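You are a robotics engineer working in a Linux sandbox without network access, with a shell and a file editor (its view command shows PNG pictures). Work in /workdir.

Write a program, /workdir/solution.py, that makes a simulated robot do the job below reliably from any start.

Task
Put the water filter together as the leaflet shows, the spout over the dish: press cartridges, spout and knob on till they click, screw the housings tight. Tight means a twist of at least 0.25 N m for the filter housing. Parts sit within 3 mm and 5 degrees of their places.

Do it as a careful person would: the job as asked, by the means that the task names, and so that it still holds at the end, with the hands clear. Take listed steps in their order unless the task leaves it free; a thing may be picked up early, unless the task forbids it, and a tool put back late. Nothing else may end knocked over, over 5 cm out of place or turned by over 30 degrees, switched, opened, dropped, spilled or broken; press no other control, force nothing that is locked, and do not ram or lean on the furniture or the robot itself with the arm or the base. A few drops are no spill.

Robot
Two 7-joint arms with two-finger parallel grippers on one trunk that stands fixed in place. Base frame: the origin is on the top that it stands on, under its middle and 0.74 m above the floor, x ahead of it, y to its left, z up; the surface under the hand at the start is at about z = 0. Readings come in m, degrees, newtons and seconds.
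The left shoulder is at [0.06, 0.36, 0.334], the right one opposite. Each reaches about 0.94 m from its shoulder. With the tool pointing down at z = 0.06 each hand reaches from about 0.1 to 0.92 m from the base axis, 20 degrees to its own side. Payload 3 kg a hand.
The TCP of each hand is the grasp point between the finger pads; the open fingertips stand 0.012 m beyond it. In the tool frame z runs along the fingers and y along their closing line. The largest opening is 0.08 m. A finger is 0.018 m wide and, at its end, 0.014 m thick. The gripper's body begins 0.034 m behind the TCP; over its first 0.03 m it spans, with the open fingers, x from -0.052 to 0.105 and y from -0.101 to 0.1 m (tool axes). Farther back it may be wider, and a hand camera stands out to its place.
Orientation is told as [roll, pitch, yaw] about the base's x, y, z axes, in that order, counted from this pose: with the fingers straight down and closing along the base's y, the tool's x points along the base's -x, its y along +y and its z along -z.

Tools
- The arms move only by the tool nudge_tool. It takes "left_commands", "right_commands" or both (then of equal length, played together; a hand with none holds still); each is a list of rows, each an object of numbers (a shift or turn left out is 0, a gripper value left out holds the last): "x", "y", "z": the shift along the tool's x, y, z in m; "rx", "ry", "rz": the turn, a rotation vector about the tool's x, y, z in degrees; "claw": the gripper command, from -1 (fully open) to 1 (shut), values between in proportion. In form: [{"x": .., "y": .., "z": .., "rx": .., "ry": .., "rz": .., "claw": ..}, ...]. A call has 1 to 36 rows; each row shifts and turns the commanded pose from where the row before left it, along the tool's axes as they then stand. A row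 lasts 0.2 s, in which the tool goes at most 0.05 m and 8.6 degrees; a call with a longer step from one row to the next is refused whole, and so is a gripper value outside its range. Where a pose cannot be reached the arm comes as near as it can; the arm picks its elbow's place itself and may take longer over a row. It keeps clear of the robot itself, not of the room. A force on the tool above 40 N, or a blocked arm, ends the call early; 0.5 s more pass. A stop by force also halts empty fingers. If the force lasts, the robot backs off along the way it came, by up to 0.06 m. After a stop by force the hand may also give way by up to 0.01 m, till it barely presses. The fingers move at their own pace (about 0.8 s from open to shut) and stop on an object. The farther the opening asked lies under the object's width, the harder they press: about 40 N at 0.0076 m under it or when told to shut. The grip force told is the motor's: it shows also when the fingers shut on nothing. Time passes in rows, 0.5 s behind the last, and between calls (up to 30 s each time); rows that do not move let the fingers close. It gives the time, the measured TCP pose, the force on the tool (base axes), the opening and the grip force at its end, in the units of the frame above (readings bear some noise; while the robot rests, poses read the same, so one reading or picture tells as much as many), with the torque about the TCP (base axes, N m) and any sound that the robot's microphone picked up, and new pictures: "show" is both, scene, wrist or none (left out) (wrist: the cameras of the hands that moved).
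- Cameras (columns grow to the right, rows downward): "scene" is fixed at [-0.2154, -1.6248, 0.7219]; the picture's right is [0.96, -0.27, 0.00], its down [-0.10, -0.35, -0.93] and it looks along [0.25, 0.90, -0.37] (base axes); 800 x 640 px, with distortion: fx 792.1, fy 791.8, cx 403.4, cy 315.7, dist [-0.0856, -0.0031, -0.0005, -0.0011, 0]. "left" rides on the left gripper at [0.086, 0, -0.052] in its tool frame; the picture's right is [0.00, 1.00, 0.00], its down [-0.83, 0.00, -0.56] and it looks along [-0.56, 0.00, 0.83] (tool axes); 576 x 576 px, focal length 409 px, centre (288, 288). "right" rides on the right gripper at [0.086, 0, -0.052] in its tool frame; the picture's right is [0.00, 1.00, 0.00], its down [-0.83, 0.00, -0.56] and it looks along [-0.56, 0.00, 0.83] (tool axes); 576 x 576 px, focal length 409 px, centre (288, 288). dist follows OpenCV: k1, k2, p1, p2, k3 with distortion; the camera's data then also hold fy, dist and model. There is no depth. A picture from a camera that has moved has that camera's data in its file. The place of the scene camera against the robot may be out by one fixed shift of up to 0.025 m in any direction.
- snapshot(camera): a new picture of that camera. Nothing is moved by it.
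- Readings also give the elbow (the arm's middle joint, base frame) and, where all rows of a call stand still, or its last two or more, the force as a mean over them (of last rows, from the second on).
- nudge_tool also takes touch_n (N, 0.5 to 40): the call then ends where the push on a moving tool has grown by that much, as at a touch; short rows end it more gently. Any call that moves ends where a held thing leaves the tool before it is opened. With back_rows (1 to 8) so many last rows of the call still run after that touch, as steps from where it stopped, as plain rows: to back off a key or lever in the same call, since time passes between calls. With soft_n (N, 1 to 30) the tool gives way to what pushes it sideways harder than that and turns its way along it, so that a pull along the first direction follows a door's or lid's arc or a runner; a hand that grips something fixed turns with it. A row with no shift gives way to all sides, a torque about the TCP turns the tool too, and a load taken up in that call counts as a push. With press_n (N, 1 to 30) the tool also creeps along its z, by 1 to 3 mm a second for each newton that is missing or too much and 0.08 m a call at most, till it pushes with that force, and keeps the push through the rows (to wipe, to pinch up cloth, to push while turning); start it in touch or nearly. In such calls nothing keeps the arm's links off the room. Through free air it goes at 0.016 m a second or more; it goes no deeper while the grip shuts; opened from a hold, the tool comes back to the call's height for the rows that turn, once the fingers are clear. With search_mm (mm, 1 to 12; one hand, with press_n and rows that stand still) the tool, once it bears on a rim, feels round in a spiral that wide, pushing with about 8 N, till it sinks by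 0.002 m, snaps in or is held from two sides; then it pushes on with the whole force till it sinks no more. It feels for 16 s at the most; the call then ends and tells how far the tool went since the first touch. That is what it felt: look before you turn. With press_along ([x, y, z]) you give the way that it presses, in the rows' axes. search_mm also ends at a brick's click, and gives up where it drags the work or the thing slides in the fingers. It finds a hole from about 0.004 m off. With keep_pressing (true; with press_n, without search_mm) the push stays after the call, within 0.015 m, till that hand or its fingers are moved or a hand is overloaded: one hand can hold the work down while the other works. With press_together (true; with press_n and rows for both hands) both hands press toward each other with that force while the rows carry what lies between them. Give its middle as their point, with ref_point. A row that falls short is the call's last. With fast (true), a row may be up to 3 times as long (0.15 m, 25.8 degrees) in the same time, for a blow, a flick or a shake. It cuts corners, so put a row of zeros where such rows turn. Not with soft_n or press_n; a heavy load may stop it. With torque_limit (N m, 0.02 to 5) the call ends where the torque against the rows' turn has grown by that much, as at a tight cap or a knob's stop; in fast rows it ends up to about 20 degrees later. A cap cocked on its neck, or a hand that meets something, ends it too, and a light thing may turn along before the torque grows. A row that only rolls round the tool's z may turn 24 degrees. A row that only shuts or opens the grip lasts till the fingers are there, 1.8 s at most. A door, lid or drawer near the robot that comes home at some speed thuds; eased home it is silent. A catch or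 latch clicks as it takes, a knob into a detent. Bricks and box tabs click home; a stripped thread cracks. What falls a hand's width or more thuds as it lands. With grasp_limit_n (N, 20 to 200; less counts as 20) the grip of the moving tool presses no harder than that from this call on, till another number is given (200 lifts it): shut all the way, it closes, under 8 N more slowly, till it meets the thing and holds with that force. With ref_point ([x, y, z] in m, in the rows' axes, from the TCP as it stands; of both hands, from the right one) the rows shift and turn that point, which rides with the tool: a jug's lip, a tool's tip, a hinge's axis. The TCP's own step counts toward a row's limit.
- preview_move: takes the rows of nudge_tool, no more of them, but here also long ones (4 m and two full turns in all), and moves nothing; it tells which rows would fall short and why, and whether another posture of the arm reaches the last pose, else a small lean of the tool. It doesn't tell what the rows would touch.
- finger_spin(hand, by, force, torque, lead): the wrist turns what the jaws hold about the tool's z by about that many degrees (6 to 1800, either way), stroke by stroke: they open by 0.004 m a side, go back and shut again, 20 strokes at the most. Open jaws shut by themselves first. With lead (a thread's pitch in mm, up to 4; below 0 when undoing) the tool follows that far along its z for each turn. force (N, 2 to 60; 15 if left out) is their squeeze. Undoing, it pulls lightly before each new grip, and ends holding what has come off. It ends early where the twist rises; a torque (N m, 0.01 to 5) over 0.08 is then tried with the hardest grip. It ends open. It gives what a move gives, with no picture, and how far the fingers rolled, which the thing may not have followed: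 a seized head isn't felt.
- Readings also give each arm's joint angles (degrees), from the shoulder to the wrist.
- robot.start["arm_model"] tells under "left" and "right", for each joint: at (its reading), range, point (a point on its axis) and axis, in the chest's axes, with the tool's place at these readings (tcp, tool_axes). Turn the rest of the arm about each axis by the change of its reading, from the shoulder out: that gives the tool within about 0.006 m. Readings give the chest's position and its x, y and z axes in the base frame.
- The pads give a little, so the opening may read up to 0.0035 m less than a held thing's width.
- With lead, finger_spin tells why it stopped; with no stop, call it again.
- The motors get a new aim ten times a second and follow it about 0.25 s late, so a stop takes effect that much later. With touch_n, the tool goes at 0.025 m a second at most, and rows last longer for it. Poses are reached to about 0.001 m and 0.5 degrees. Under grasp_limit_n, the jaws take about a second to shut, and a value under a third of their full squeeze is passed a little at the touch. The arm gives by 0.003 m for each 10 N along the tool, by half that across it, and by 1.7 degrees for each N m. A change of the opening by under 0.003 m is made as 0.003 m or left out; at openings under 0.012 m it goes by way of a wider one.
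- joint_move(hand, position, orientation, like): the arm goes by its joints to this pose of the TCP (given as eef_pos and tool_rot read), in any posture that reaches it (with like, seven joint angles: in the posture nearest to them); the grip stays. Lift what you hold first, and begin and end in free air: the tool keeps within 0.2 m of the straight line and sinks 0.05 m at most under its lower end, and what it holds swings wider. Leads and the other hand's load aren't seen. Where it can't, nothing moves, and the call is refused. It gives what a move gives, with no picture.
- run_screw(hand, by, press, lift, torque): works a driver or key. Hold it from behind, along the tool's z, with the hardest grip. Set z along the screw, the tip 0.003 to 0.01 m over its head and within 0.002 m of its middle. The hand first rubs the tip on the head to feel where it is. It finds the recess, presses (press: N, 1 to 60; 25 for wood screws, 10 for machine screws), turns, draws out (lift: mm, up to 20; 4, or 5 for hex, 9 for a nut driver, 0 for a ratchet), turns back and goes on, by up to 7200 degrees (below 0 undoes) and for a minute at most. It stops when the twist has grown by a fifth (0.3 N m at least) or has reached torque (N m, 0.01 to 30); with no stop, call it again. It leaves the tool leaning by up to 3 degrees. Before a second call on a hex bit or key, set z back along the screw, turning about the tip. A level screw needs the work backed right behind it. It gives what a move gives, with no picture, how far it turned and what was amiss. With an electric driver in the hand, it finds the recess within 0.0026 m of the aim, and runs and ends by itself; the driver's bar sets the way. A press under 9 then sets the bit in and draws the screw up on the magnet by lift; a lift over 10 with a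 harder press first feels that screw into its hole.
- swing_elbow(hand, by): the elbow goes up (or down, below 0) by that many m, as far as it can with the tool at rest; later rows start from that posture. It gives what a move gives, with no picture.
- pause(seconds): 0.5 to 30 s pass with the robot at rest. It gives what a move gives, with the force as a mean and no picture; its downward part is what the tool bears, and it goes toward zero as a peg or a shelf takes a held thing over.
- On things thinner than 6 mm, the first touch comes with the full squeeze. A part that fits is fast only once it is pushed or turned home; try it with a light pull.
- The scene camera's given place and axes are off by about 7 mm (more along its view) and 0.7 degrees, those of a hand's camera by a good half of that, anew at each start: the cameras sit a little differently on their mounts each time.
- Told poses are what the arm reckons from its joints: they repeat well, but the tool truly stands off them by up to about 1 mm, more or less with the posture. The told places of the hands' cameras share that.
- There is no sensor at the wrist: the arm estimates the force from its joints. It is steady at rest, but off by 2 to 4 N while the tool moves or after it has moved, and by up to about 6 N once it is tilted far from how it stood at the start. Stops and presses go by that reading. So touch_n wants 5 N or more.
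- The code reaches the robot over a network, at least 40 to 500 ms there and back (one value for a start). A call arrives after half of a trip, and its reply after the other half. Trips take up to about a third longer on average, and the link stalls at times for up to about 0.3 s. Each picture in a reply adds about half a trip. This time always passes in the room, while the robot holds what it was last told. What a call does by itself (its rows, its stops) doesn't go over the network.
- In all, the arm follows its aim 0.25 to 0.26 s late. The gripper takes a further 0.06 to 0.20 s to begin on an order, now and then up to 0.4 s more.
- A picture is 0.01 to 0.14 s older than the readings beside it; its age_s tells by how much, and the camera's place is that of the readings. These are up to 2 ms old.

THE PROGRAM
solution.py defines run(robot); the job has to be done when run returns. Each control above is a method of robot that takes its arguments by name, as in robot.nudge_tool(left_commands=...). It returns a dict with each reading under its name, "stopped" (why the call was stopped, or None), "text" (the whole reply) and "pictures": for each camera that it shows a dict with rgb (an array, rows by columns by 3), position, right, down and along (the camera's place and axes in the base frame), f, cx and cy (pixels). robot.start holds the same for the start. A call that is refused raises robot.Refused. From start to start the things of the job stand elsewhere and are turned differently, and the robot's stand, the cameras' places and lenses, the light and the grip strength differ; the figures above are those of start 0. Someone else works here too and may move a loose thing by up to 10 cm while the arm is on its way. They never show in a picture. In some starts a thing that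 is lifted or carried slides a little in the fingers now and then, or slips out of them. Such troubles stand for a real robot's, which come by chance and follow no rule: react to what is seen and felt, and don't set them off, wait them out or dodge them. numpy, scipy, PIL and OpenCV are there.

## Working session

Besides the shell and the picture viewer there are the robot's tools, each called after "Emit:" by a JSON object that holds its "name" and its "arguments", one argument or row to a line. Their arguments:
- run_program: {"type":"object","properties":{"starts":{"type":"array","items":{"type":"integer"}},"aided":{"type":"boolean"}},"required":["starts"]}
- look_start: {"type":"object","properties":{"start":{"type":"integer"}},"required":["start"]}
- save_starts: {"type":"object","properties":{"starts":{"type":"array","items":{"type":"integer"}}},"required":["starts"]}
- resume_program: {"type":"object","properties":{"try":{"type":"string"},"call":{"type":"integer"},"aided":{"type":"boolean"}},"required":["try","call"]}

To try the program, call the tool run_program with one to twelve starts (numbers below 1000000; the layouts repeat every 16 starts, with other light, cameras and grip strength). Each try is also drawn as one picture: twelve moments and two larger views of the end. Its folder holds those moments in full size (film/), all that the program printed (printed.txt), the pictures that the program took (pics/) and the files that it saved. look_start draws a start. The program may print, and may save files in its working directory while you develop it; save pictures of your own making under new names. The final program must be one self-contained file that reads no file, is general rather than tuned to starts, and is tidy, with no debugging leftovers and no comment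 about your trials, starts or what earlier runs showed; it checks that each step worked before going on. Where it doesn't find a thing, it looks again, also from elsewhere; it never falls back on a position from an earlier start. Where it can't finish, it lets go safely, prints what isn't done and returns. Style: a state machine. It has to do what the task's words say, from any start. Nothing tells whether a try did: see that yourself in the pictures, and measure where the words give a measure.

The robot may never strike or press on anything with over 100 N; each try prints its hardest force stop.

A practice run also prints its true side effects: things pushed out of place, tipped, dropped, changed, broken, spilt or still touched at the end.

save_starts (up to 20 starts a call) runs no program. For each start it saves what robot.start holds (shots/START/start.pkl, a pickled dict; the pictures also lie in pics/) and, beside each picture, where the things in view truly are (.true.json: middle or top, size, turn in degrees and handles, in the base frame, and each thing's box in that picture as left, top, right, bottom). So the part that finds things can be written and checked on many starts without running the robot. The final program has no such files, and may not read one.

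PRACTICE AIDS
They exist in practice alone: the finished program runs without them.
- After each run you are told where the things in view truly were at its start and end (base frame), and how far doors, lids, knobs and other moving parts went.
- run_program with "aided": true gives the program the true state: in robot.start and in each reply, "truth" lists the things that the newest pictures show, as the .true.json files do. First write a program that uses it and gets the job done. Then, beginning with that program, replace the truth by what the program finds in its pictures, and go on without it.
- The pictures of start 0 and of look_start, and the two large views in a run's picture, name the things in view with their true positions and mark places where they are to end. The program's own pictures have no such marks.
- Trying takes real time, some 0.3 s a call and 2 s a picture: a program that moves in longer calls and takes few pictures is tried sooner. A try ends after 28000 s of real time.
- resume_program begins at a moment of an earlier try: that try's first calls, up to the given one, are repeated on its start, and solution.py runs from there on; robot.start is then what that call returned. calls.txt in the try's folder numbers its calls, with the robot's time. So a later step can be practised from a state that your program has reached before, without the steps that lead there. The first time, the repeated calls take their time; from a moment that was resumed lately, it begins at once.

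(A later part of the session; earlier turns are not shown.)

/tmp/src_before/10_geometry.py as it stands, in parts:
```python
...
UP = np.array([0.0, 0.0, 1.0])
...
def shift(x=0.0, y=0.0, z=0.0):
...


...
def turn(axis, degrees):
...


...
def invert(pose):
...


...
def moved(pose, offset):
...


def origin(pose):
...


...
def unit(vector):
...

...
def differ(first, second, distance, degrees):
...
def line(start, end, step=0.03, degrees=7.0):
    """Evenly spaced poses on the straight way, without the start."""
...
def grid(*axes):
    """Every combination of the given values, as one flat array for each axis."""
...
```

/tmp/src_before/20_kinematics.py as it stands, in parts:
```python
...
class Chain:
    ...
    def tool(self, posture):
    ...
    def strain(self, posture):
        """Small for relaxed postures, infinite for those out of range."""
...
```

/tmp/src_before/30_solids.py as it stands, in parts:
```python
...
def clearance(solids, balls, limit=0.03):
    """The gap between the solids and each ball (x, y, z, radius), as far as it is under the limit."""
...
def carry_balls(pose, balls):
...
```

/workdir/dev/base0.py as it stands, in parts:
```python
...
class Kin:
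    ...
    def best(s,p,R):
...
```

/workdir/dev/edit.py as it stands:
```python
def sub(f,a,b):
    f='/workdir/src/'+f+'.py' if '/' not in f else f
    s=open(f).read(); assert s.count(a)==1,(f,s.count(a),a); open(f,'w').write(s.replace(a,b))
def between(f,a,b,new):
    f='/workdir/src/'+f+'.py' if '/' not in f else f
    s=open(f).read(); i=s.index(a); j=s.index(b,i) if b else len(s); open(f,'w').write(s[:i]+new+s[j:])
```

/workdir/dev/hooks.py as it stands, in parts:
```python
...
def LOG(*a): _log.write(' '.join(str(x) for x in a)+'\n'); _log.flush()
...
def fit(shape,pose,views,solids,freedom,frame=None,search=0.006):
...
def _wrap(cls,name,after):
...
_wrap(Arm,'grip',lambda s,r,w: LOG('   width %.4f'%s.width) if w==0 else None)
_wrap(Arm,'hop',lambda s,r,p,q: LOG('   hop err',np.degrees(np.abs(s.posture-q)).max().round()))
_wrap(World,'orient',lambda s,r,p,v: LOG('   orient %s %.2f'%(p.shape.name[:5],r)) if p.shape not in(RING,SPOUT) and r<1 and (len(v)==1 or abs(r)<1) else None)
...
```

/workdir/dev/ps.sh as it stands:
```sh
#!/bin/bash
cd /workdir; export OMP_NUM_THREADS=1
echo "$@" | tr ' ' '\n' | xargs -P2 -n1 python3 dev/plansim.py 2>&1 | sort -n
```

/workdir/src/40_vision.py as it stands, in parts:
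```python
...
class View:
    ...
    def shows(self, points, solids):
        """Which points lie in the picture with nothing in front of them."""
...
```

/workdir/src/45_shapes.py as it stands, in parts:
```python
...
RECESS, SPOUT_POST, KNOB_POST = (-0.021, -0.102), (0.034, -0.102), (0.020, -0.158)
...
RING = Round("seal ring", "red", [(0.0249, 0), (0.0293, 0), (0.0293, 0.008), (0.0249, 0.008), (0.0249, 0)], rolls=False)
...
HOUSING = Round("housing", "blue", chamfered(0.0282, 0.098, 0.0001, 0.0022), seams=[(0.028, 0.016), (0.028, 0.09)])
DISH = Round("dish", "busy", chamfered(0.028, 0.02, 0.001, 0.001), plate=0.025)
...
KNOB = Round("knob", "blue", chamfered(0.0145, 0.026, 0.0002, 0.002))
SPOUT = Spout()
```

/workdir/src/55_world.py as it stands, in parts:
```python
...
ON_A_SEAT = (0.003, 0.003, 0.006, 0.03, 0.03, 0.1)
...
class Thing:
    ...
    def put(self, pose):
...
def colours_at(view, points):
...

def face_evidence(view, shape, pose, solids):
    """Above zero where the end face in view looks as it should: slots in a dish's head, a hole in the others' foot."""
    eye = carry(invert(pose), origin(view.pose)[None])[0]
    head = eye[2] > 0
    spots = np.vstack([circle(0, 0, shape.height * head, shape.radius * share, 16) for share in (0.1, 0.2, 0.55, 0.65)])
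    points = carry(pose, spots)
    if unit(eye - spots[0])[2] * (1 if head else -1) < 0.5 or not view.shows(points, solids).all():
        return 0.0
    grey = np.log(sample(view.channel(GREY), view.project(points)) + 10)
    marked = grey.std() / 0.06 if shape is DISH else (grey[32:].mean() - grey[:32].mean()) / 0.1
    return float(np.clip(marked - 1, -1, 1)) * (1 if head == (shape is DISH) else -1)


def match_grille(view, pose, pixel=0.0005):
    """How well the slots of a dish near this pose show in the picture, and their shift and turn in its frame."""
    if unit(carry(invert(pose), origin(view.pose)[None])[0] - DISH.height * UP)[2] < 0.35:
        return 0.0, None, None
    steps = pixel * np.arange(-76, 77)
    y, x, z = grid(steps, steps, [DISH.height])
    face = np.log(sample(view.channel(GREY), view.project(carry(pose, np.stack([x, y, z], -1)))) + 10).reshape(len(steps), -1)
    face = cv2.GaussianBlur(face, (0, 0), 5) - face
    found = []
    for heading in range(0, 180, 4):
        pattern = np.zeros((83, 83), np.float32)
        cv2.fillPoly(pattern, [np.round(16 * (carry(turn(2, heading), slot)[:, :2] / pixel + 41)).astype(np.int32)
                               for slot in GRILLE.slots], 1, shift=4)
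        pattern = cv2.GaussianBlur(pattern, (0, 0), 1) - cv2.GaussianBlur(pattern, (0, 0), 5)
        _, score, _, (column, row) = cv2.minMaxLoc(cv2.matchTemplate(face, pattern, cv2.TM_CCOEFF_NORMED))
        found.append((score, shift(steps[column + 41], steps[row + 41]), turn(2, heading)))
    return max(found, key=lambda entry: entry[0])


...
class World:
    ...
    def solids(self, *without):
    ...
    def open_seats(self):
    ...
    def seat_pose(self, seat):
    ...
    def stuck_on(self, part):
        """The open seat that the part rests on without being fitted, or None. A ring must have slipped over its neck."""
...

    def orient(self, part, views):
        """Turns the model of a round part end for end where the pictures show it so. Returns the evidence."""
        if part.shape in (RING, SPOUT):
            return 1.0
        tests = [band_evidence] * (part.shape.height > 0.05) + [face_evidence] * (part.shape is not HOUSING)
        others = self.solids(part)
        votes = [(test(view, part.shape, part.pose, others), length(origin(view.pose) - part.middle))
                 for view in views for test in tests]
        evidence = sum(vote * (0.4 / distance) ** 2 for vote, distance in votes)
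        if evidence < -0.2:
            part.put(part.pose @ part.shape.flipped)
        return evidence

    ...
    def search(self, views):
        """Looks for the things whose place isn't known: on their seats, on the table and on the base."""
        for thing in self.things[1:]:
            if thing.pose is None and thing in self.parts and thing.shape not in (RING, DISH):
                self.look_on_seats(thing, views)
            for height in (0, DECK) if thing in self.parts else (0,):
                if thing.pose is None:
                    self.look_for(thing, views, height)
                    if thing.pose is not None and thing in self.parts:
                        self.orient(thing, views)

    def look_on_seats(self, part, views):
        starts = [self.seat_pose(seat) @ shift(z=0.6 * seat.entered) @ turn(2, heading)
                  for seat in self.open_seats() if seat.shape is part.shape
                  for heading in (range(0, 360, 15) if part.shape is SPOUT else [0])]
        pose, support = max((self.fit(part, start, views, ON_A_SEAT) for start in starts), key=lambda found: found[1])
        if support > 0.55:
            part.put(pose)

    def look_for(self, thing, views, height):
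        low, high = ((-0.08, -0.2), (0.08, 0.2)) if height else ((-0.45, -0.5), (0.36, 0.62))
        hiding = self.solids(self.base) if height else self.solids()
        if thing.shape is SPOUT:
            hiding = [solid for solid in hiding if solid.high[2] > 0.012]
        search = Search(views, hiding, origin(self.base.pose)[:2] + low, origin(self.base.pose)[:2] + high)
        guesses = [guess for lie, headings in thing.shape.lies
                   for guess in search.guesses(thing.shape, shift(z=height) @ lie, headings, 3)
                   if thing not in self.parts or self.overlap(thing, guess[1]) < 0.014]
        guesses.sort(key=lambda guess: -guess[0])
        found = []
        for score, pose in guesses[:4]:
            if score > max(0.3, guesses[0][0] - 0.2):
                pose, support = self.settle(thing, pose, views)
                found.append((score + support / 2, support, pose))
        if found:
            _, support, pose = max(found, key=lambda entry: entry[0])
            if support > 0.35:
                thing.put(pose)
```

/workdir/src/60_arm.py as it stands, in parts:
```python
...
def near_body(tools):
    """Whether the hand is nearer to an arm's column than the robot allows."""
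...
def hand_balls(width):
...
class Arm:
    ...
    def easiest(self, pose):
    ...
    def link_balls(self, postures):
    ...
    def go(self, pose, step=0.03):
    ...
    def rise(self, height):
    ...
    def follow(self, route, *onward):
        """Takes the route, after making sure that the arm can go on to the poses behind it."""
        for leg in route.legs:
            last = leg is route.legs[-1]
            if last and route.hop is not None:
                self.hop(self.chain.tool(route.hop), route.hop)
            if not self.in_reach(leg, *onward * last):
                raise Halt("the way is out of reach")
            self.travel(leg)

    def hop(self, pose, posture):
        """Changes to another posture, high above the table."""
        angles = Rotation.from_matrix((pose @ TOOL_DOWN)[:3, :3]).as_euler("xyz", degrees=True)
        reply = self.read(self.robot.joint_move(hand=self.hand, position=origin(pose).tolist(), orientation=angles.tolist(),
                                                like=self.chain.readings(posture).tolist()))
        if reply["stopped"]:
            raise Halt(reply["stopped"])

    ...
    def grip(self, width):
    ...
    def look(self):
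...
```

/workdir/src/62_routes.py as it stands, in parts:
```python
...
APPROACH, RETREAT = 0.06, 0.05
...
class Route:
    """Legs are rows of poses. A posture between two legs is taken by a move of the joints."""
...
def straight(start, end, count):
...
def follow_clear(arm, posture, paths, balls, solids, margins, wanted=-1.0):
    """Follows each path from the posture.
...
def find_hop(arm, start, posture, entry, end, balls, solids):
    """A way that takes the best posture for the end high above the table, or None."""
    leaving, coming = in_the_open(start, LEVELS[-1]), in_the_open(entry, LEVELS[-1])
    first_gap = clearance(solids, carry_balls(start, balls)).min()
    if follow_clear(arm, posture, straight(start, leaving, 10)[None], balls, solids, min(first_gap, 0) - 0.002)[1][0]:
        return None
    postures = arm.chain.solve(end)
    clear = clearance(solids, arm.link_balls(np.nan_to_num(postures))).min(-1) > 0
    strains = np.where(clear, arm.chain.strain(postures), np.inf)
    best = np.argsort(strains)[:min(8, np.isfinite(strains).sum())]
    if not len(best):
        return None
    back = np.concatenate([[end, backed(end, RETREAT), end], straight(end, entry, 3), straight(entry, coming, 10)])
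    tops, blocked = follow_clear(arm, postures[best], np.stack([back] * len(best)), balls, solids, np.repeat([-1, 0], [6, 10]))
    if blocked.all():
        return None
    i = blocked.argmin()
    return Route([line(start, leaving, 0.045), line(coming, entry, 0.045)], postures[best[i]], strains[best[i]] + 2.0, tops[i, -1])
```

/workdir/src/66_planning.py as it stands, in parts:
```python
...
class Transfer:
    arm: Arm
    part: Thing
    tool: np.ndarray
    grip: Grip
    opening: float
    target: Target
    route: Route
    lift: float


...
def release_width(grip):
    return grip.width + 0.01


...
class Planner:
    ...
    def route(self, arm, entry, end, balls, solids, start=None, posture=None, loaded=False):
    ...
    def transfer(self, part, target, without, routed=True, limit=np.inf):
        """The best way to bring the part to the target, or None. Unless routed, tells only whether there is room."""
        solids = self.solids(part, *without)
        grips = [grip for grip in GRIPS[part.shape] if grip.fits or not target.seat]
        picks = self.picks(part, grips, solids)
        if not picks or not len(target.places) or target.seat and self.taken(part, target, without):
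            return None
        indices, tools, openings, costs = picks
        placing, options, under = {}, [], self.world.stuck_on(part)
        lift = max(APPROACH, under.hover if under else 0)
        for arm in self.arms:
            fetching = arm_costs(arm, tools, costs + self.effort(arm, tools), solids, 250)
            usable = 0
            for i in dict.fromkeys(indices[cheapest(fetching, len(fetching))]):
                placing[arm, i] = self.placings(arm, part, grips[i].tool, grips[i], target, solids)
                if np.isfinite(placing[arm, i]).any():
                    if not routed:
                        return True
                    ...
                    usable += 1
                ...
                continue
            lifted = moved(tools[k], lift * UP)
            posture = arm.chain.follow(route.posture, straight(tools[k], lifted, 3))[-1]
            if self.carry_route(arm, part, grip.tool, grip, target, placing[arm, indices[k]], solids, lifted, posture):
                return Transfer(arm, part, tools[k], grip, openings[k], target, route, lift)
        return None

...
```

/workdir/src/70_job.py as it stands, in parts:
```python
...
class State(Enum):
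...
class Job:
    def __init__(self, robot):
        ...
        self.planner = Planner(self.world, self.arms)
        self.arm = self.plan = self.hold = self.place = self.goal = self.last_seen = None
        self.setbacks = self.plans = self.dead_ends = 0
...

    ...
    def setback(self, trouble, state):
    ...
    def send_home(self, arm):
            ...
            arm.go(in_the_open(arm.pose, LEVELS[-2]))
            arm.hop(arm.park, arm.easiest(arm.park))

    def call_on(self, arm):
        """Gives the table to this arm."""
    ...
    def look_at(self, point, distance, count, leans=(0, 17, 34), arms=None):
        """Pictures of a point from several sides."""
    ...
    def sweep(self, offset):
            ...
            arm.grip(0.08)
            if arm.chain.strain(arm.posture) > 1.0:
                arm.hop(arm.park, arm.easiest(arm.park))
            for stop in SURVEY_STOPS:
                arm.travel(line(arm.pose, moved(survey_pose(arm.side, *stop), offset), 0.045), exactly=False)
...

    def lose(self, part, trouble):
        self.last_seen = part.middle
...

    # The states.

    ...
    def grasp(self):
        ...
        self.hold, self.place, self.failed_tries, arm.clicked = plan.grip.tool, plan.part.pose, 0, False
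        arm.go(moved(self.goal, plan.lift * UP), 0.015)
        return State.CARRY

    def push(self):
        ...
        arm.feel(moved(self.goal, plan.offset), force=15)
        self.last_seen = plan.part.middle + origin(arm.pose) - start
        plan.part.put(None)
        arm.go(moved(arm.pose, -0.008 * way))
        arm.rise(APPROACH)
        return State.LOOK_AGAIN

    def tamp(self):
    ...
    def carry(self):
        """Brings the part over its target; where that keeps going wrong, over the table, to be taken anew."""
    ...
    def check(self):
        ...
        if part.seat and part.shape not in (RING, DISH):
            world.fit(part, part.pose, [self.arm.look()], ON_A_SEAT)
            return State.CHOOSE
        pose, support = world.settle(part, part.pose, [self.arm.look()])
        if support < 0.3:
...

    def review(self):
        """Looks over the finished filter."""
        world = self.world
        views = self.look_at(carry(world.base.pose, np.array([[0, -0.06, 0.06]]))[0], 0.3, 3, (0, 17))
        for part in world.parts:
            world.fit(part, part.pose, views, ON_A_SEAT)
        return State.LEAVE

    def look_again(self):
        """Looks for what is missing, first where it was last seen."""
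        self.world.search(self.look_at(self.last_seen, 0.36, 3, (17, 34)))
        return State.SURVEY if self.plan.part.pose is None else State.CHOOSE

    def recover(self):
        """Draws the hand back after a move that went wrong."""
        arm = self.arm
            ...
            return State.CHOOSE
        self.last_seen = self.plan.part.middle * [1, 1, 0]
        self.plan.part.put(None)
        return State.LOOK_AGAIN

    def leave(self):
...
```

```bash
cd /workdir && python3 - <<'E'
import sys; sys.path.insert(0,'dev')
from edit import *
between('55_world','def face_evidence(','def match_grille(','''def face_evidence(view, shape, pose, solids):
    """Above zero where the end face in view looks as it should: slots in a dish's head, a mouth or a hole in the others' foot."""
    eye = carry(invert(pose), origin(view.pose)[None])[0]
    head = eye[2] > 0
    x, y, z = grid(np.linspace(-0.8, 0.8, 17), np.linspace(-0.8, 0.8, 17), [shape.height * head])
    x, y, z = (column[np.hypot(x, y) < 0.81] for column in (x, y, z))
    points, out = carry(pose, np.stack([x * shape.radius, y * shape.radius, z], -1)), np.hypot(x, y)
    if unit(eye - z[0] * UP)[2] * (1 if head else -1) < 0.5 or not view.shows(points, solids).all():
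        return 0.0
    colours = np.log(colours_at(view, points) + 10)
    if shape is HOUSING:
        smooth = np.stack([x ** 0, x, y, x * x, x * y, y * y], -1)
        marked = (np.median(np.abs(colours - smooth @ np.linalg.lstsq(smooth, colours, rcond=None)[0]).mean(1)) - 0.025) / 0.015
    elif shape is DISH:
        marked = colours[out < 0.66].mean(1).std() / 0.06 - 1
    else:
        marked = (colours[(out > 0.5) & (out < 0.7)].mean() - colours[out < 0.21].mean()) / 0.1 - 1
    return float(np.clip(marked, -1, 1)) * (1 if head == (shape is DISH) else -1)


''')
sub('55_world','''[face_evidence] * (part.shape is not HOUSING)''','''[face_evidence]''')
sub('55_world','''thing.shape not in (RING, DISH):
                self.look_on_seats''','''thing.shape is not RING:
                self.look_on_seats''')
between('55_world','    def look_on_seats(','    def look_for(','''    def look_on_seats(self, part, views):
        """Finds a part that has fallen onto a seat. A dish that lies flat in its recess is fitted by that."""
        seats = [seat for seat in self.open_seats() if seat.shape is part.shape]
        starts = [self.seat_pose(seat) @ shift(z=0.6 * seat.entered) @ turn(2, heading)
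                  for seat in seats for heading in (range(0, 360, 15) if part.shape is SPOUT else [0])]
        pose, support = max((self.fit(part, start, views, ON_A_SEAT) for start in starts), key=lambda found: found[1])
        if support > (0.7 if part.shape is DISH else 0.55):
            part.put(pose)
            if part.shape is DISH and self.orient(part, views) > 0 and not differ(pose, self.seat_pose(seats[0]), 0.003, 4):
                part.seat = seats[0]

''')
sub('55_world','''    def orient(self, part, views):''','''    def sits(self, part, views):
        """Whether the pictures show a fitted part on its seat."""
        pose, support = self.fit(part, part.pose, views, ON_A_SEAT)
        return support > 0.3 and not differ(pose, part.pose, 0.003, 4.5)

    def orient(self, part, views):''')
# planning
sub('66_planning','''    route: Route
    lift: float
''','''    route: Route
''')
sub('66_planning','''        placing, options, under = {}, [], self.world.stuck_on(part)
        lift = max(APPROACH, under.hover if under else 0)
''','''        placing, options = {}, []
''')
sub('66_planning','lifted = moved(tools[k], lift * UP)','lifted = moved(tools[k], APPROACH * UP)')
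sub('66_planning','openings[k], target, route, lift)','openings[k], target, route)')
sub('66_planning','''    return grip.width + 0.01
''','''    return min(grip.width + (0.01 if grip.fits else 0.024), 0.08)
''')
# hops
sub('62_routes','''    if blocked.all():
        return None
    i = blocked.argmin()
    return Route([line(start, leaving, 0.045), line(coming, entry, 0.045)], postures[best[i]], strains[best[i]] + 2.0, tops[i, -1])''','''    for i in np.flatnonzero(blocked == 0):
        swing = np.linspace(rise[0, -1], tops[i, -1], 24)
        tools = arm.chain.tool(swing)
        gaps = clearance(solids, np.concatenate([carry_balls(tools, balls), arm.link_balls(swing)[:, 4:]], 1))
        if gaps.min() > 0.03 and not near_body(tools).any():
            return Route([line(start, leaving, 0.045), line(coming, entry, 0.045)], postures[best[i]], strains[best[i]] + 2.0, tops[i, -1])
    return None''')
sub('62_routes','''    if follow_clear(arm, posture, straight(start, leaving, 10)[None], balls, solids, min(first_gap, 0) - 0.002)[1][0]:
        return None
''','''    rise, blocked = follow_clear(arm, posture, straight(start, leaving, 10)[None], balls, solids, min(first_gap, 0) - 0.002)
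    if blocked[0]:
        return None
''')
sub('62_routes','best = np.argsort(strains)[:min(8, np.isfinite(strains).sum())]','best = np.argsort(strains)[:min(12, np.isfinite(strains).sum())]')
sub('60_arm','''                self.hop(self.chain.tool(route.hop), route.hop)
''','''                for posture in np.linspace(self.posture, route.hop, 1 + math.ceil(np.abs(route.hop - self.posture).max()))[1:]:
                    self.hop(posture)
''')
sub('60_arm','''    def hop(self, pose, posture):
        """Changes to another posture, high above the table."""
''','''    def hop(self, posture):
        """Changes to another posture, high above the table."""
        pose = self.chain.tool(posture)
''')
sub('70_job','''            arm.hop(arm.park, arm.easiest(arm.park))

    def call_on''','''            arm.hop(arm.easiest(arm.park))

    def call_on''')
sub('70_job','''            if arm.chain.strain(arm.posture) > 1.0:
                arm.hop(arm.park, arm.easiest(arm.park))
''','''            relief = find_hop(arm, arm.pose, arm.posture, arm.park, arm.park, hand_balls(0.08), self.planner.solids())
            if relief and arm.chain.strain(arm.posture) > 1.0:
                arm.follow(relief)
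''')
sub('70_job','''        arm.go(moved(self.goal, plan.lift * UP), 0.015)
        return State.CARRY
''','''        if plan.part.shape is HOUSING and plan.target.seat and plan.target.seat is self.world.stuck_on(plan.part):
            self.place = self.world.seat_pose(plan.target.seat)
            return State.SCREW
        arm.go(moved(self.goal, APPROACH * UP), 0.015)
        return State.CARRY
''')
sub('70_job','''            world.fit(part, part.pose, [self.arm.look()], ON_A_SEAT)
            return State.CHOOSE
''','''            if world.sits(part, [self.arm.look()]) or world.sits(part, self.look_at(part.middle, 0.25, 2)):
                return State.CHOOSE
            return self.lose(part, "doesn't stay on its seat")
''')
between('70_job','    def review(','    def recover(','''    def review(self):
        """Looks whether the parts that a hand could have knocked off are still in their places."""
        world = self.world
        views = self.look_at(carry(world.base.pose, np.array([[*RECESS, 0.06]]))[0], 0.3, 3, (0, 17))
        for part in world.parts:
            if views and part.shape in (DISH, SPOUT, KNOB) and not world.sits(part, views):
                return self.lose(part, "has left its seat")
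        return State.LEAVE

    def look_again(self):
        """Looks for what is missing, first where it was last seen."""
        self.world.search(self.look_at(self.last_seen, 0.36, 3, (17, 34)))
        return State.SURVEY if self.missing.pose is None else State.CHOOSE

''')
between('70_job','    def lose(','    # The states.','''    def miss(self, part, place):
        """Gives up the part's known pose, to look for it round the place."""
        self.missing, self.last_seen, part.seat = part, place, None
        part.put(None)
        return State.LOOK_AGAIN

    def lose(self, part, trouble):
        return self.setback(f"the {part.shape.name} {trouble}", self.miss(part, part.middle))

''')
sub('70_job','self.goal = self.last_seen = None','self.goal = self.missing = self.last_seen = None')
sub('70_job','''        self.last_seen = plan.part.middle + origin(arm.pose) - start
        plan.part.put(None)
        arm.go(moved(arm.pose, -0.008 * way))
        arm.rise(APPROACH)
        return State.LOOK_AGAIN
''','''        place = plan.part.middle + origin(arm.pose) - start
        arm.go(moved(arm.pose, -0.008 * way))
        arm.rise(APPROACH)
        return self.miss(plan.part, place)
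''')
sub('70_job','''        self.last_seen = self.plan.part.middle * [1, 1, 0]
        self.plan.part.put(None)
        return State.LOOK_AGAIN
''','''        return self.miss(self.plan.part, self.plan.part.middle * [1, 1, 0])
''')
H='/workdir/dev/hooks.py'
sub(H,"_wrap(Arm,'hop',lambda s,r,p,q: LOG('   hop err',np.degrees(np.abs(s.posture-q)).max().round()))","_wrap(Arm,'hop',lambda s,r,q: LOG('   hop err' if np.abs(s.posture-q).max()<0.1 else '!! hop off',np.degrees(np.abs(s.posture-q)).max().round()))")
E
grep -n "LINK_BALLS" -A5 src/60_arm.py | head -8; grep -n "hop" dev/plansim.py dev/why.py; dev/build.sh; cat dev/psall.sh dev/ev.sh
```

```text
17:LINK_BALLS = {
18-    2: np.array([(0, 0, -0.1, 0.065), (0.0825, 0.055, 0, 0.065), (0.0825, -0.055, 0, 0.065)]),
19-    3: np.array([(-0.0825, 0.09, 0, 0.065)]),
20-    4: np.array([(0, 0, -0.23, 0.065), (0, 0.05, -0.16, 0.05), (0, 0.08, -0.08, 0.04), (0, 0.07, 0, 0.055)]),
21-    5: np.array([(0, 0, 0, 0.058), (0.05, 0.01, 0, 0.055)])}
22-
--
71:                               for i, balls in LINK_BALLS.items()], -2)
dev/plansim.py:46:        if plan.route.hop is not None: tag+='^'
dev/plansim.py:55:        if rt.hop is not None: tag+='~'
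bash /workdir/dev/ps.sh ${@:-0 1 2 3 4 5 6 7 8 9 10 11 12 13 14 15} | awk '{printf "%s %s %s ", $1,$2,$3; for(i=4;i<NF;i++) if ($i ~ /push|STUCK|NO|sp>|~/) printf "%s ",$i; printf "%s; ", $NF}'
cd /workdir
(OMP_NUM_THREADS=1 python3 dev/evalvis.py 16 17 18 19 20 21 22 23 > /tmp/a.txt 2>&1 & OMP_NUM_THREADS=1 python3 dev/evalvis.py 24 25 26 27 28 29 30 31 > /tmp/b.txt 2>&1; wait); cat /tmp/a.txt /tmp/b.txt
```

```bash
cd /workdir; ls; cat dev/build.sh dev/ev.sh dev/psall.sh; wc -l src/*.py
```

```text
__pycache__
dev
log.txt
pics
runs
shots
solution.py
src
start0
v
#!/bin/bash
# build.sh [final | extra dev files...]
cd /workdir; python3 - "$@" <<'P'
import glob,sys
parts=[open(f).read().rstrip('\n')+'\n' for f in sorted(glob.glob('src/*.py'))]
if 'final' not in sys.argv: parts+=[open(f).read() for f in ['dev/hooks.py']+sys.argv[1:]]
open('solution.py','w').write('\n\n'.join(parts))
P
python3 -m py_compile solution.py
cd /workdir
(OMP_NUM_THREADS=1 python3 dev/evalvis.py 16 17 18 19 20 21 22 23 > /tmp/a.txt 2>&1 & OMP_NUM_THREADS=1 python3 dev/evalvis.py 24 25 26 27 28 29 30 31 > /tmp/b.txt 2>&1; wait); cat /tmp/a.txt /tmp/b.txt
bash /workdir/dev/ps.sh ${@:-0 1 2 3 4 5 6 7 8 9 10 11 12 13 14 15} | awk '{printf "%s %s %s ", $1,$2,$3; for(i=4;i<NF;i++) if ($i ~ /push|STUCK|NO|sp>|~/) printf "%s ",$i; printf "%s; ", $NF}'
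    12 src/00_head.py
    95 src/10_geometry.py
    89 src/20_kinematics.py
    78 src/30_solids.py
   206 src/40_vision.py
   215 src/45_shapes.py
   121 src/50_finding.py
   294 src/55_world.py
   147 src/60_arm.py
   128 src/62_routes.py
    76 src/64_grips.py
   435 src/66_planning.py
   397 src/70_job.py
  2293 total
```

```bash
cd /workdir; time bash dev/ev.sh 2>&1 | cut -c1-260
```

```text
16 16s le 1.1 80|sp 1.7 89|ho 1.2 91 e1.7|ho 1.3 89 e5.3|ho 1.8 79 e1.8|kn 1.2 85 e5.4|wh 2.0 88 e2.3|bl 1.8 93 e5.1|gr 1.1 92 e1.7|di 1.9 77 e1.2|sp 1.6 68
17 13s le 1.7 76|sp 0.3 96|ho 0.2 85 e3.2|ho 1.1 86 e2.9|ho 1.3 88 e0.6|kn 0.5 85 e6.0|wh 0.7 94 e1.2|bl 0.6 90 e2.1|gr 0.5 80 e1.7|di 0.4 77 e2.6|sp 2.1 49
18 17s le 1.7 73|sp 1.2 89|ho 0.7 78 e4.2|ho 1.4 87 e0.6|ho 1.0 80 e3.5|kn 1.2 74 e2.9|wh 1.1 88 e1.2|bl 1.2 69 e4.0|gr 1.2 82 e3.1|di 1.6 68 e4.4|sp 1.0 42
19 15s le 1.5 82|sp 0.8 96|ho 0.7 89 e5.6|ho 1.7 88 e3.4|ho 1.1 90 e5.3|kn 1.2 85 e2.4|wh 1.5 92 e1.0|bl 1.3 93 e5.6|gr 0.6 93 e3.3|di 0.5 75 e2.2|sp 2.0 48
20 14s le 1.7 79|sp 0.3 87|ho 0.8 85 e1.2|ho 1.5 87 e2.1|ho 1.4 89 e3.9|kn 1.0 83 e6.3|wh 1.2 90 e1.5|bl 1.1 93 e4.1|gr 1.0 93 e3.3|di 0.4 78 e2.8|sp 0.4 53
21 13s le 2.1 76|sp 1.0 95|ho 1.6 91 e0.6|ho 1.5 80 e1.7|ho 1.3 85 e0.7|kn 1.1 81 e3.9|wh 0.8 87 e1.0|bl 1.6 93 e1.5|gr 0.9 80 e1.2|di 1.5 70 e4.3|sp 3.1 46
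22 15s le 1.5 82|sp 0.1 94|ho 0.9 92 e3.4|ho 0.2/1 85 e3.4|ho 0.4 93 e3.4|kn 0.5 80 e4.2|wh 0.7 97 e2.4|bl 0.4 98 e3.3|gr 0.6 97 e3.2|di 0.5 79 e4.7|sp 1.7 66
23 16s le 2.7 81|sp 1.7 94|ho 0.8 88 e5.8|ho 1.4 82 e2.2|ho 1.7 90 e4.9|kn 1.2 81 e6.0|wh 1.8 84 e2.8|bl 2.1 90 e2.2|gr 1.3 79 e2.2|di 0.9 73 e2.0|sp 3.1 45
24 14s le 0.8 82|sp 0.2 80|ho 0.6 92 e5.7|ho 0.4 88 e5.7|ho 0.6 95 e4.2|kn 0.3 84 e5.1|wh 0.5 90 e1.4|bl 0.5 82 e4.4|gr 0.5 92 e2.4|di 1.2 73 e2.4|sp 0.5 47
25 12s le 1.2 82|sp 0.2 98|ho 0.2 85 e6.3|ho 0.4 87 e4.1|ho 1.0 87 e1.2|kn 0.6 80 e1.1|wh 0.2 96 e2.7|bl 0.7 95 e3.2|gr 0.4 91 e3.9|di 0.1 78 e3.5|sp 2.0/-2 60
26 18s le 6.6 62|sp 0.7 99|ho 0.6 83 e5.0|ho 0.8 93 e2.8|ho 0.6 84 e1.7|kn 1.0 79 e3.5|wh 0.5 91 e1.1|bl 1.0 93 e3.3|gr 0.8 90 e4.3|di 0.3 67 e5.0|sp 0.6 41
27 12s le 1.3 82|sp 0.8 80|ho 0.8 93 e6.1|ho 0.7 93 e4.6|ho 0.4 91 e4.0|kn 0.8 81 e4.4|wh 0.6 92 e1.2|bl 0.9 96 e3.2|gr 0.7 95 e6.0|di 0.4 79 e3.7|sp 1.5 48
28 13s le 1.5 80|sp 1.0 91|ho 1.2 92 e1.7|ho 0.1 86 e3.8|ho 0.1 81 e3.2|kn 0.8 91 e4.6|wh 1.0 95 e2.2|bl 0.2 94 e5.4|gr 0.6 95 e4.7|di 0.6 77 e3.3|sp 1.1 70
29 14s le 1.2 81|sp 0.7 88|ho 0.3 88 e2.9|ho 0.4 91 e5.0|ho 0.8 89 e0.6|kn 0.4 81 e4.3|wh 0.8 91 e0.1|bl 0.6 92 e1.2|gr 0.3 93 e0.7|di 1.1 75 e4.3|sp 2.0/-4 46
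30 16s le 1.4 76|sp 1.1 92|ho 0.9 89 e5.9|ho 0.6 92 e3.5|ho 0.2 85 e5.0|kn 0.9 88 e6.3|wh 0.8 89 e2.5|bl 0.6 90 e4.5|gr 0.3 92 e3.0|di 1.1 76 e1.2|sp 1.4 42
31 14s le 2.0 72|sp 0.3 88|ho 0.3 92 e4.1|ho 0.9 93 e1.6|ho 0.2 95 e4.1|kn 0.5 81 e5.0|wh 0.4 91 e2.5|bl 0.9 89 e0.6|gr 0.8 94 e4.5|di 0.8 76 e2.1|sp 0.4 63
real	2m17.666s
user	4m16.721s
sys	0m1.288s
```

```bash
cd /workdir; cat src/00_head.py src/10_geometry.py src/20_kinematics.py src/30_solids.py
```

```text
"""Puts a three-stage water filter together with two arms."""
import itertools
import math
from dataclasses import dataclass, replace
from enum import Enum, auto
from functools import cached_property

import cv2
import numpy as np
from scipy.ndimage import map_coordinates
from scipy.spatial import ConvexHull
from scipy.spatial.transform import Rotation
# ---------------------------------------------------------------------------
# Poses: 4 x 4 matrices in the base frame; leading axes hold whole batches.
# ---------------------------------------------------------------------------
UP = np.array([0.0, 0.0, 1.0])
TOOL_DOWN = np.diag([-1.0, 1.0, -1.0, 1.0])


def shift(x=0.0, y=0.0, z=0.0):
    offset = np.stack(np.broadcast_arrays(x, y, z), -1)
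    pose = np.tile(np.eye(4), offset.shape[:-1] + (1, 1))
    pose[..., :3, 3] = offset
    return pose


def spin(axis, angle):
    """A turn about the x, y or z axis (0, 1, 2), in radians."""
    angle = np.asarray(angle, float)
    i, j = (axis + 1) % 3, (axis + 2) % 3
    pose = np.tile(np.eye(4), angle.shape + (1, 1))
    pose[..., i, i] = pose[..., j, j] = np.cos(angle)
    pose[..., j, i] = np.sin(angle)
    pose[..., i, j] = -np.sin(angle)
    return pose


def turn(axis, degrees):
    return spin(axis, np.radians(degrees))


def make_pose(place, rotation):
    pose = shift(*np.moveaxis(np.asarray(place, float), -1, 0))
    pose[..., :3, :3] = rotation
    return pose


def small_motion(six):
    """The pose that shifts by the first three numbers and turns by the last three."""
    return make_pose(six[:3], Rotation.from_rotvec(six[3:]).as_matrix())


def invert(pose):
    back = np.swapaxes(pose[..., :3, :3], -1, -2)
    return make_pose(-(back @ pose[..., :3, 3:])[..., 0], back)


def carry(pose, points):
    return points @ np.swapaxes(pose[..., :3, :3], -1, -2) + pose[..., None, :3, 3]


def moved(pose, offset):
    return shift(*np.moveaxis(np.asarray(offset, float), -1, 0)) @ pose


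def origin(pose):
    return pose[..., :3, 3]


def length(vector):
    return np.sqrt((vector * vector).sum(-1))


def unit(vector):
    return vector / np.maximum(length(vector), 1e-12)[..., None]


def wrap(angle):
    return (angle + np.pi) % (2 * np.pi) - np.pi


def turn_between(start, end):
    """The rotation vector from one pose to the other, in the axes of the first."""
    change = np.swapaxes(start[..., :3, :3], -1, -2) @ end[..., :3, :3]
    return Rotation.from_matrix(change.reshape(-1, 3, 3)).as_rotvec().reshape(change.shape[:-1])


def differ(first, second, distance, degrees):
    return length(origin(first) - origin(second)) > distance or np.degrees(length(turn_between(first, second))) > degrees


def line(start, end, step=0.03, degrees=7.0):
    """Evenly spaced poses on the straight way, without the start."""
    rotation, offset = turn_between(start, end), origin(end) - origin(start)
    count = max(1, math.ceil(length(offset) / step), math.ceil(np.degrees(length(rotation)) / degrees))
    share = np.arange(1, count + 1)[:, None] / count
    return make_pose(origin(start) + share * offset,
                     start[:3, :3] @ Rotation.from_rotvec(share * rotation).as_matrix())


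def polyline(corners, step=0.03, degrees=7.0):
    return np.concatenate([line(a, b, step, degrees) for a, b in zip(corners, corners[1:])])


def grid(*axes):
    """Every combination of the given values, as one flat array for each axis."""
    return [a.ravel() for a in np.meshgrid(*axes, indexing="ij")]
# ---------------------------------------------------------------------------
# Kinematics of one arm.
# ---------------------------------------------------------------------------
class Chain:
    """Forward and inverse kinematics. Postures are seven joint angles in radians."""

    LINKS = [shift(a) @ turn(0, twist) @ shift(z=d) for a, d, twist in (
        (0, 0, 0), (0, 0, -90), (0, 0.316, 90), (0.0825, 0, 90), (-0.0825, 0.384, -90), (0, 0, 90), (0.088, 0, 90))]
    TOOL = shift(z=0.207) @ turn(2, 180)
    ZERO = np.radians([0, 0, 0, 0, 0, 180, 0])

    def __init__(self, model, chest):
        self.shoulder = np.array(model["point"][0]) + chest
        side = np.sign(model["axis"][0][2])
        self.sign = np.array([side, 1, side, -1, side, -1, side])
        ends = self.posture(np.array(model["range"]).T)
        self.low, self.high = ends.min(0), ends.max(0)

    def posture(self, readings):
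        return np.radians(readings) * self.sign + self.ZERO

    def readings(self, posture):
        return np.degrees((posture - self.ZERO) * self.sign)

    def frames(self, posture):
        """The poses of the seven links and of the tool."""
        joints = spin(2, posture)
        frames = [shift(*self.shoulder)]
        for i, link in enumerate(self.LINKS):
            frames.append(frames[-1] @ link @ joints[..., i, :, :])
        return np.stack(frames[1:] + [frames[-1] @ self.TOOL], -3)

    def tool(self, posture):
        return self.frames(posture)[..., -1, :, :]

    def slack(self, posture):
        """How far the joint that is nearest to its end stands from it, in degrees."""
        gap = np.minimum(posture - self.low, self.high - posture).min(-1)
        return np.degrees(np.nan_to_num(gap, nan=-1.0))

    def strain(self, posture):
        """Small for relaxed postures, infinite for those out of range."""
        share = (2 * posture - self.low - self.high) / (self.high - self.low)
        strain = (share ** 2 * [1, 0.3, 2, 0.2, 1, 0.2, 0.3]).sum(-1)
        strain += 50 * (np.maximum(np.abs(share) - 0.8, 0) ** 2).sum(-1)
        strain += 20 * np.maximum(posture[..., 3] + 0.9, 0) ** 2 + 5 * np.maximum(np.abs(posture[..., 4]) - 1.6, 0) ** 2
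        return np.where((self.slack(posture) > 3) & (posture[..., 3] < -0.6), strain, np.inf)

    def solve(self, pose, samples=40):
        """Postures that reach the pose, for evenly spaced angles of the last joint (nan where none)."""
        last = np.linspace(self.low[6], self.high[6], samples + 2)[1:-1]
        wrist = (pose @ invert(self.TOOL))[..., None, :, :] @ spin(2, -last) @ invert(self.LINKS[6])
        reach = np.einsum("...ji,...j->...i", wrist[..., :3, :3], self.shoulder - origin(wrist))
        upper, fore = complex(-0.0825, -0.316), complex(-0.0825, 0.384)
        with np.errstate(invalid="ignore"):
            cosine = (abs(upper) ** 2 + abs(fore) ** 2 - length(reach) ** 2) / (2 * abs(upper * fore))
            elbow = wrap(np.angle(upper / fore) + np.arccos(cosine))
            span = upper * np.exp(-1j * elbow) - fore
            roll = np.arcsin(reach[..., 2] / span.real)
        postures = []
        for fifth in (roll, wrap(np.pi - roll)):
            sixth = np.arctan2(span.imag, span.real * np.cos(fifth)) - np.arctan2(reach[..., 1], reach[..., 0])
            lower = (self.LINKS[3] @ spin(2, elbow) @ self.LINKS[4] @ spin(2, fifth) @ self.LINKS[5] @ spin(2, sixth))
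            ball = wrist[..., :3, :3] @ np.swapaxes(lower[..., :3, :3], -1, -2)
            for way in (1, -1):
                postures.append(np.stack(np.broadcast_arrays(
                    np.arctan2(way * ball[..., 1, 2], way * ball[..., 0, 2]),
                    way * np.arccos(np.clip(ball[..., 2, 2], -1, 1)),
                    np.arctan2(way * ball[..., 2, 1], -way * ball[..., 2, 0]),
                    elbow, fifth, sixth % (2 * np.pi), last), -1))
        return np.concatenate(postures, -2)

    def follow(self, posture, poses):
        """The postures along a row of poses when the joints move as little as they can (nan where they fail)."""
        trail = []
        for goal in np.moveaxis(poses, -3, 0):
            for _ in range(4):
                frames = self.frames(posture)
                tool, axes = frames[..., -1, :, :], frames[..., :7, :3, 2]
                twist = np.cross(tool[..., :3, :3], goal[..., :3, :3], axis=-2).sum(-1) / 2
                error = np.concatenate([origin(goal) - origin(tool), twist], -1)
                levers = origin(tool)[..., None, :] - origin(frames)[..., :7, :]
                effect = np.concatenate([np.cross(axes, levers), axes], -1)
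                square = np.swapaxes(effect, -1, -2) @ effect + 1e-5 * np.eye(6)
                posture = posture + np.clip((effect @ np.linalg.solve(square, error[..., None]))[..., 0], -0.4, 0.4)
                if not (length(error) > 0.02).any():
                    break
            trail.append(np.where(length(error)[..., None] < 0.03, posture, np.nan))
        return np.stack(trail, -2)
# ---------------------------------------------------------------------------
# Convex solids: what the hands keep clear of and what hides things in pictures.
# ---------------------------------------------------------------------------
class Solid:
    def __init__(self, corners, planes=None):
        self.corners = np.asarray(corners, float)
        if planes is None:
            planes = np.unique(ConvexHull(self.corners).equations.round(7), axis=0)
        self.planes = planes
        self.low, self.high = self.corners.min(0), self.corners.max(0)

    def placed(self, pose):
        return Solid(carry(pose, self.corners), self.planes @ invert(pose))

    def distance(self, points):
        """Never more than the true distance; below zero inside."""
        return (points @ self.planes[:, :3].T + self.planes[:, 3]).max(-1)

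    def hides(self, eye, points, slack=0.003):
        rays = points - eye
        rate = rays @ self.planes[:, :3].T
        crossing = -(self.planes[:, :3] @ eye + self.planes[:, 3]) / np.where(np.abs(rate) < 1e-12, 1e-12, rate)
        enters = np.where(rate < 0, crossing, 0).max(1)
        leaves = np.where(rate >= 0, crossing, np.inf).min(1)
        return (enters < leaves) & (enters < 1 - slack / length(rays))


def circle(x, y, z, radius, count=24):
    angle = np.arange(count) * 2 * np.pi / count
    return np.stack([x + radius * np.cos(angle), y + radius * np.sin(angle), np.full(count, float(z))], -1)


def box(xs, ys, zs):
    return Solid(list(itertools.product(xs, ys, zs)))


def post(x, y, bottom, top, radius, sides=16):
    return Solid(np.vstack([circle(x, y, z, radius, sides) for z in (bottom, top)]))


def rod(start, end, radius):
    along = unit(np.subtract(end, start))
    across = unit(np.cross(along, [0.1, 1.0, 0.0]))
    section = circle(0, 0, 0, radius, 8) @ np.array([across, np.cross(along, across), along])
    return Solid(np.vstack([section + start, section + end]))


def clearance(solids, balls, limit=0.03):
    """The gap between the solids and each ball (x, y, z, radius), as far as it is under the limit."""
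    flat = balls.reshape(-1, 4)
    gaps = np.full(len(flat), limit)
    lows, highs = (flat[:, :3] - flat[:, 3:] - limit).T.copy(), (flat[:, :3] + flat[:, 3:] + limit).T.copy()
    least, most = np.nanmin(lows, 1, initial=np.inf), np.nanmax(highs, 1, initial=-np.inf)
    for solid in solids:
        if (least > solid.high).any() or (most < solid.low).any():
            continue
        near = np.flatnonzero((lows[2] < solid.high[2]) & (lows[1] < solid.high[1]) & (highs[1] > solid.low[1]))
        near = near[(lows[0, near] < solid.high[0]) & (highs[0, near] > solid.low[0])]
        gaps[near] = np.minimum(gaps[near], solid.distance(flat[near, :3]) - flat[near, 3])
    return gaps.reshape(balls.shape[:-1])


def balls_at(xs, ys, zs, radius):
    return np.stack(grid(np.atleast_1d(xs), np.atleast_1d(ys), np.atleast_1d(zs), [radius]), -1)


def carry_balls(pose, balls):
    centres = carry(pose, balls[:, :3])
    return np.concatenate([centres, np.broadcast_to(balls[:, 3:], centres.shape[:-1] + (1,))], -1)


FINGER = np.array([(x, y, z) for x in (-0.009, 0.009)
                   for y, z in ((0, 0.012), (0.014, 0.012), (0.015, -0.004), (0.027, -0.034), (0, -0.034))])


def fingers(width):
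    """Both fingers as solids in the tool frame."""
    return [Solid((FINGER + [0, width / 2, 0]) * [1, side, 1]) for side in (1, -1)]
```

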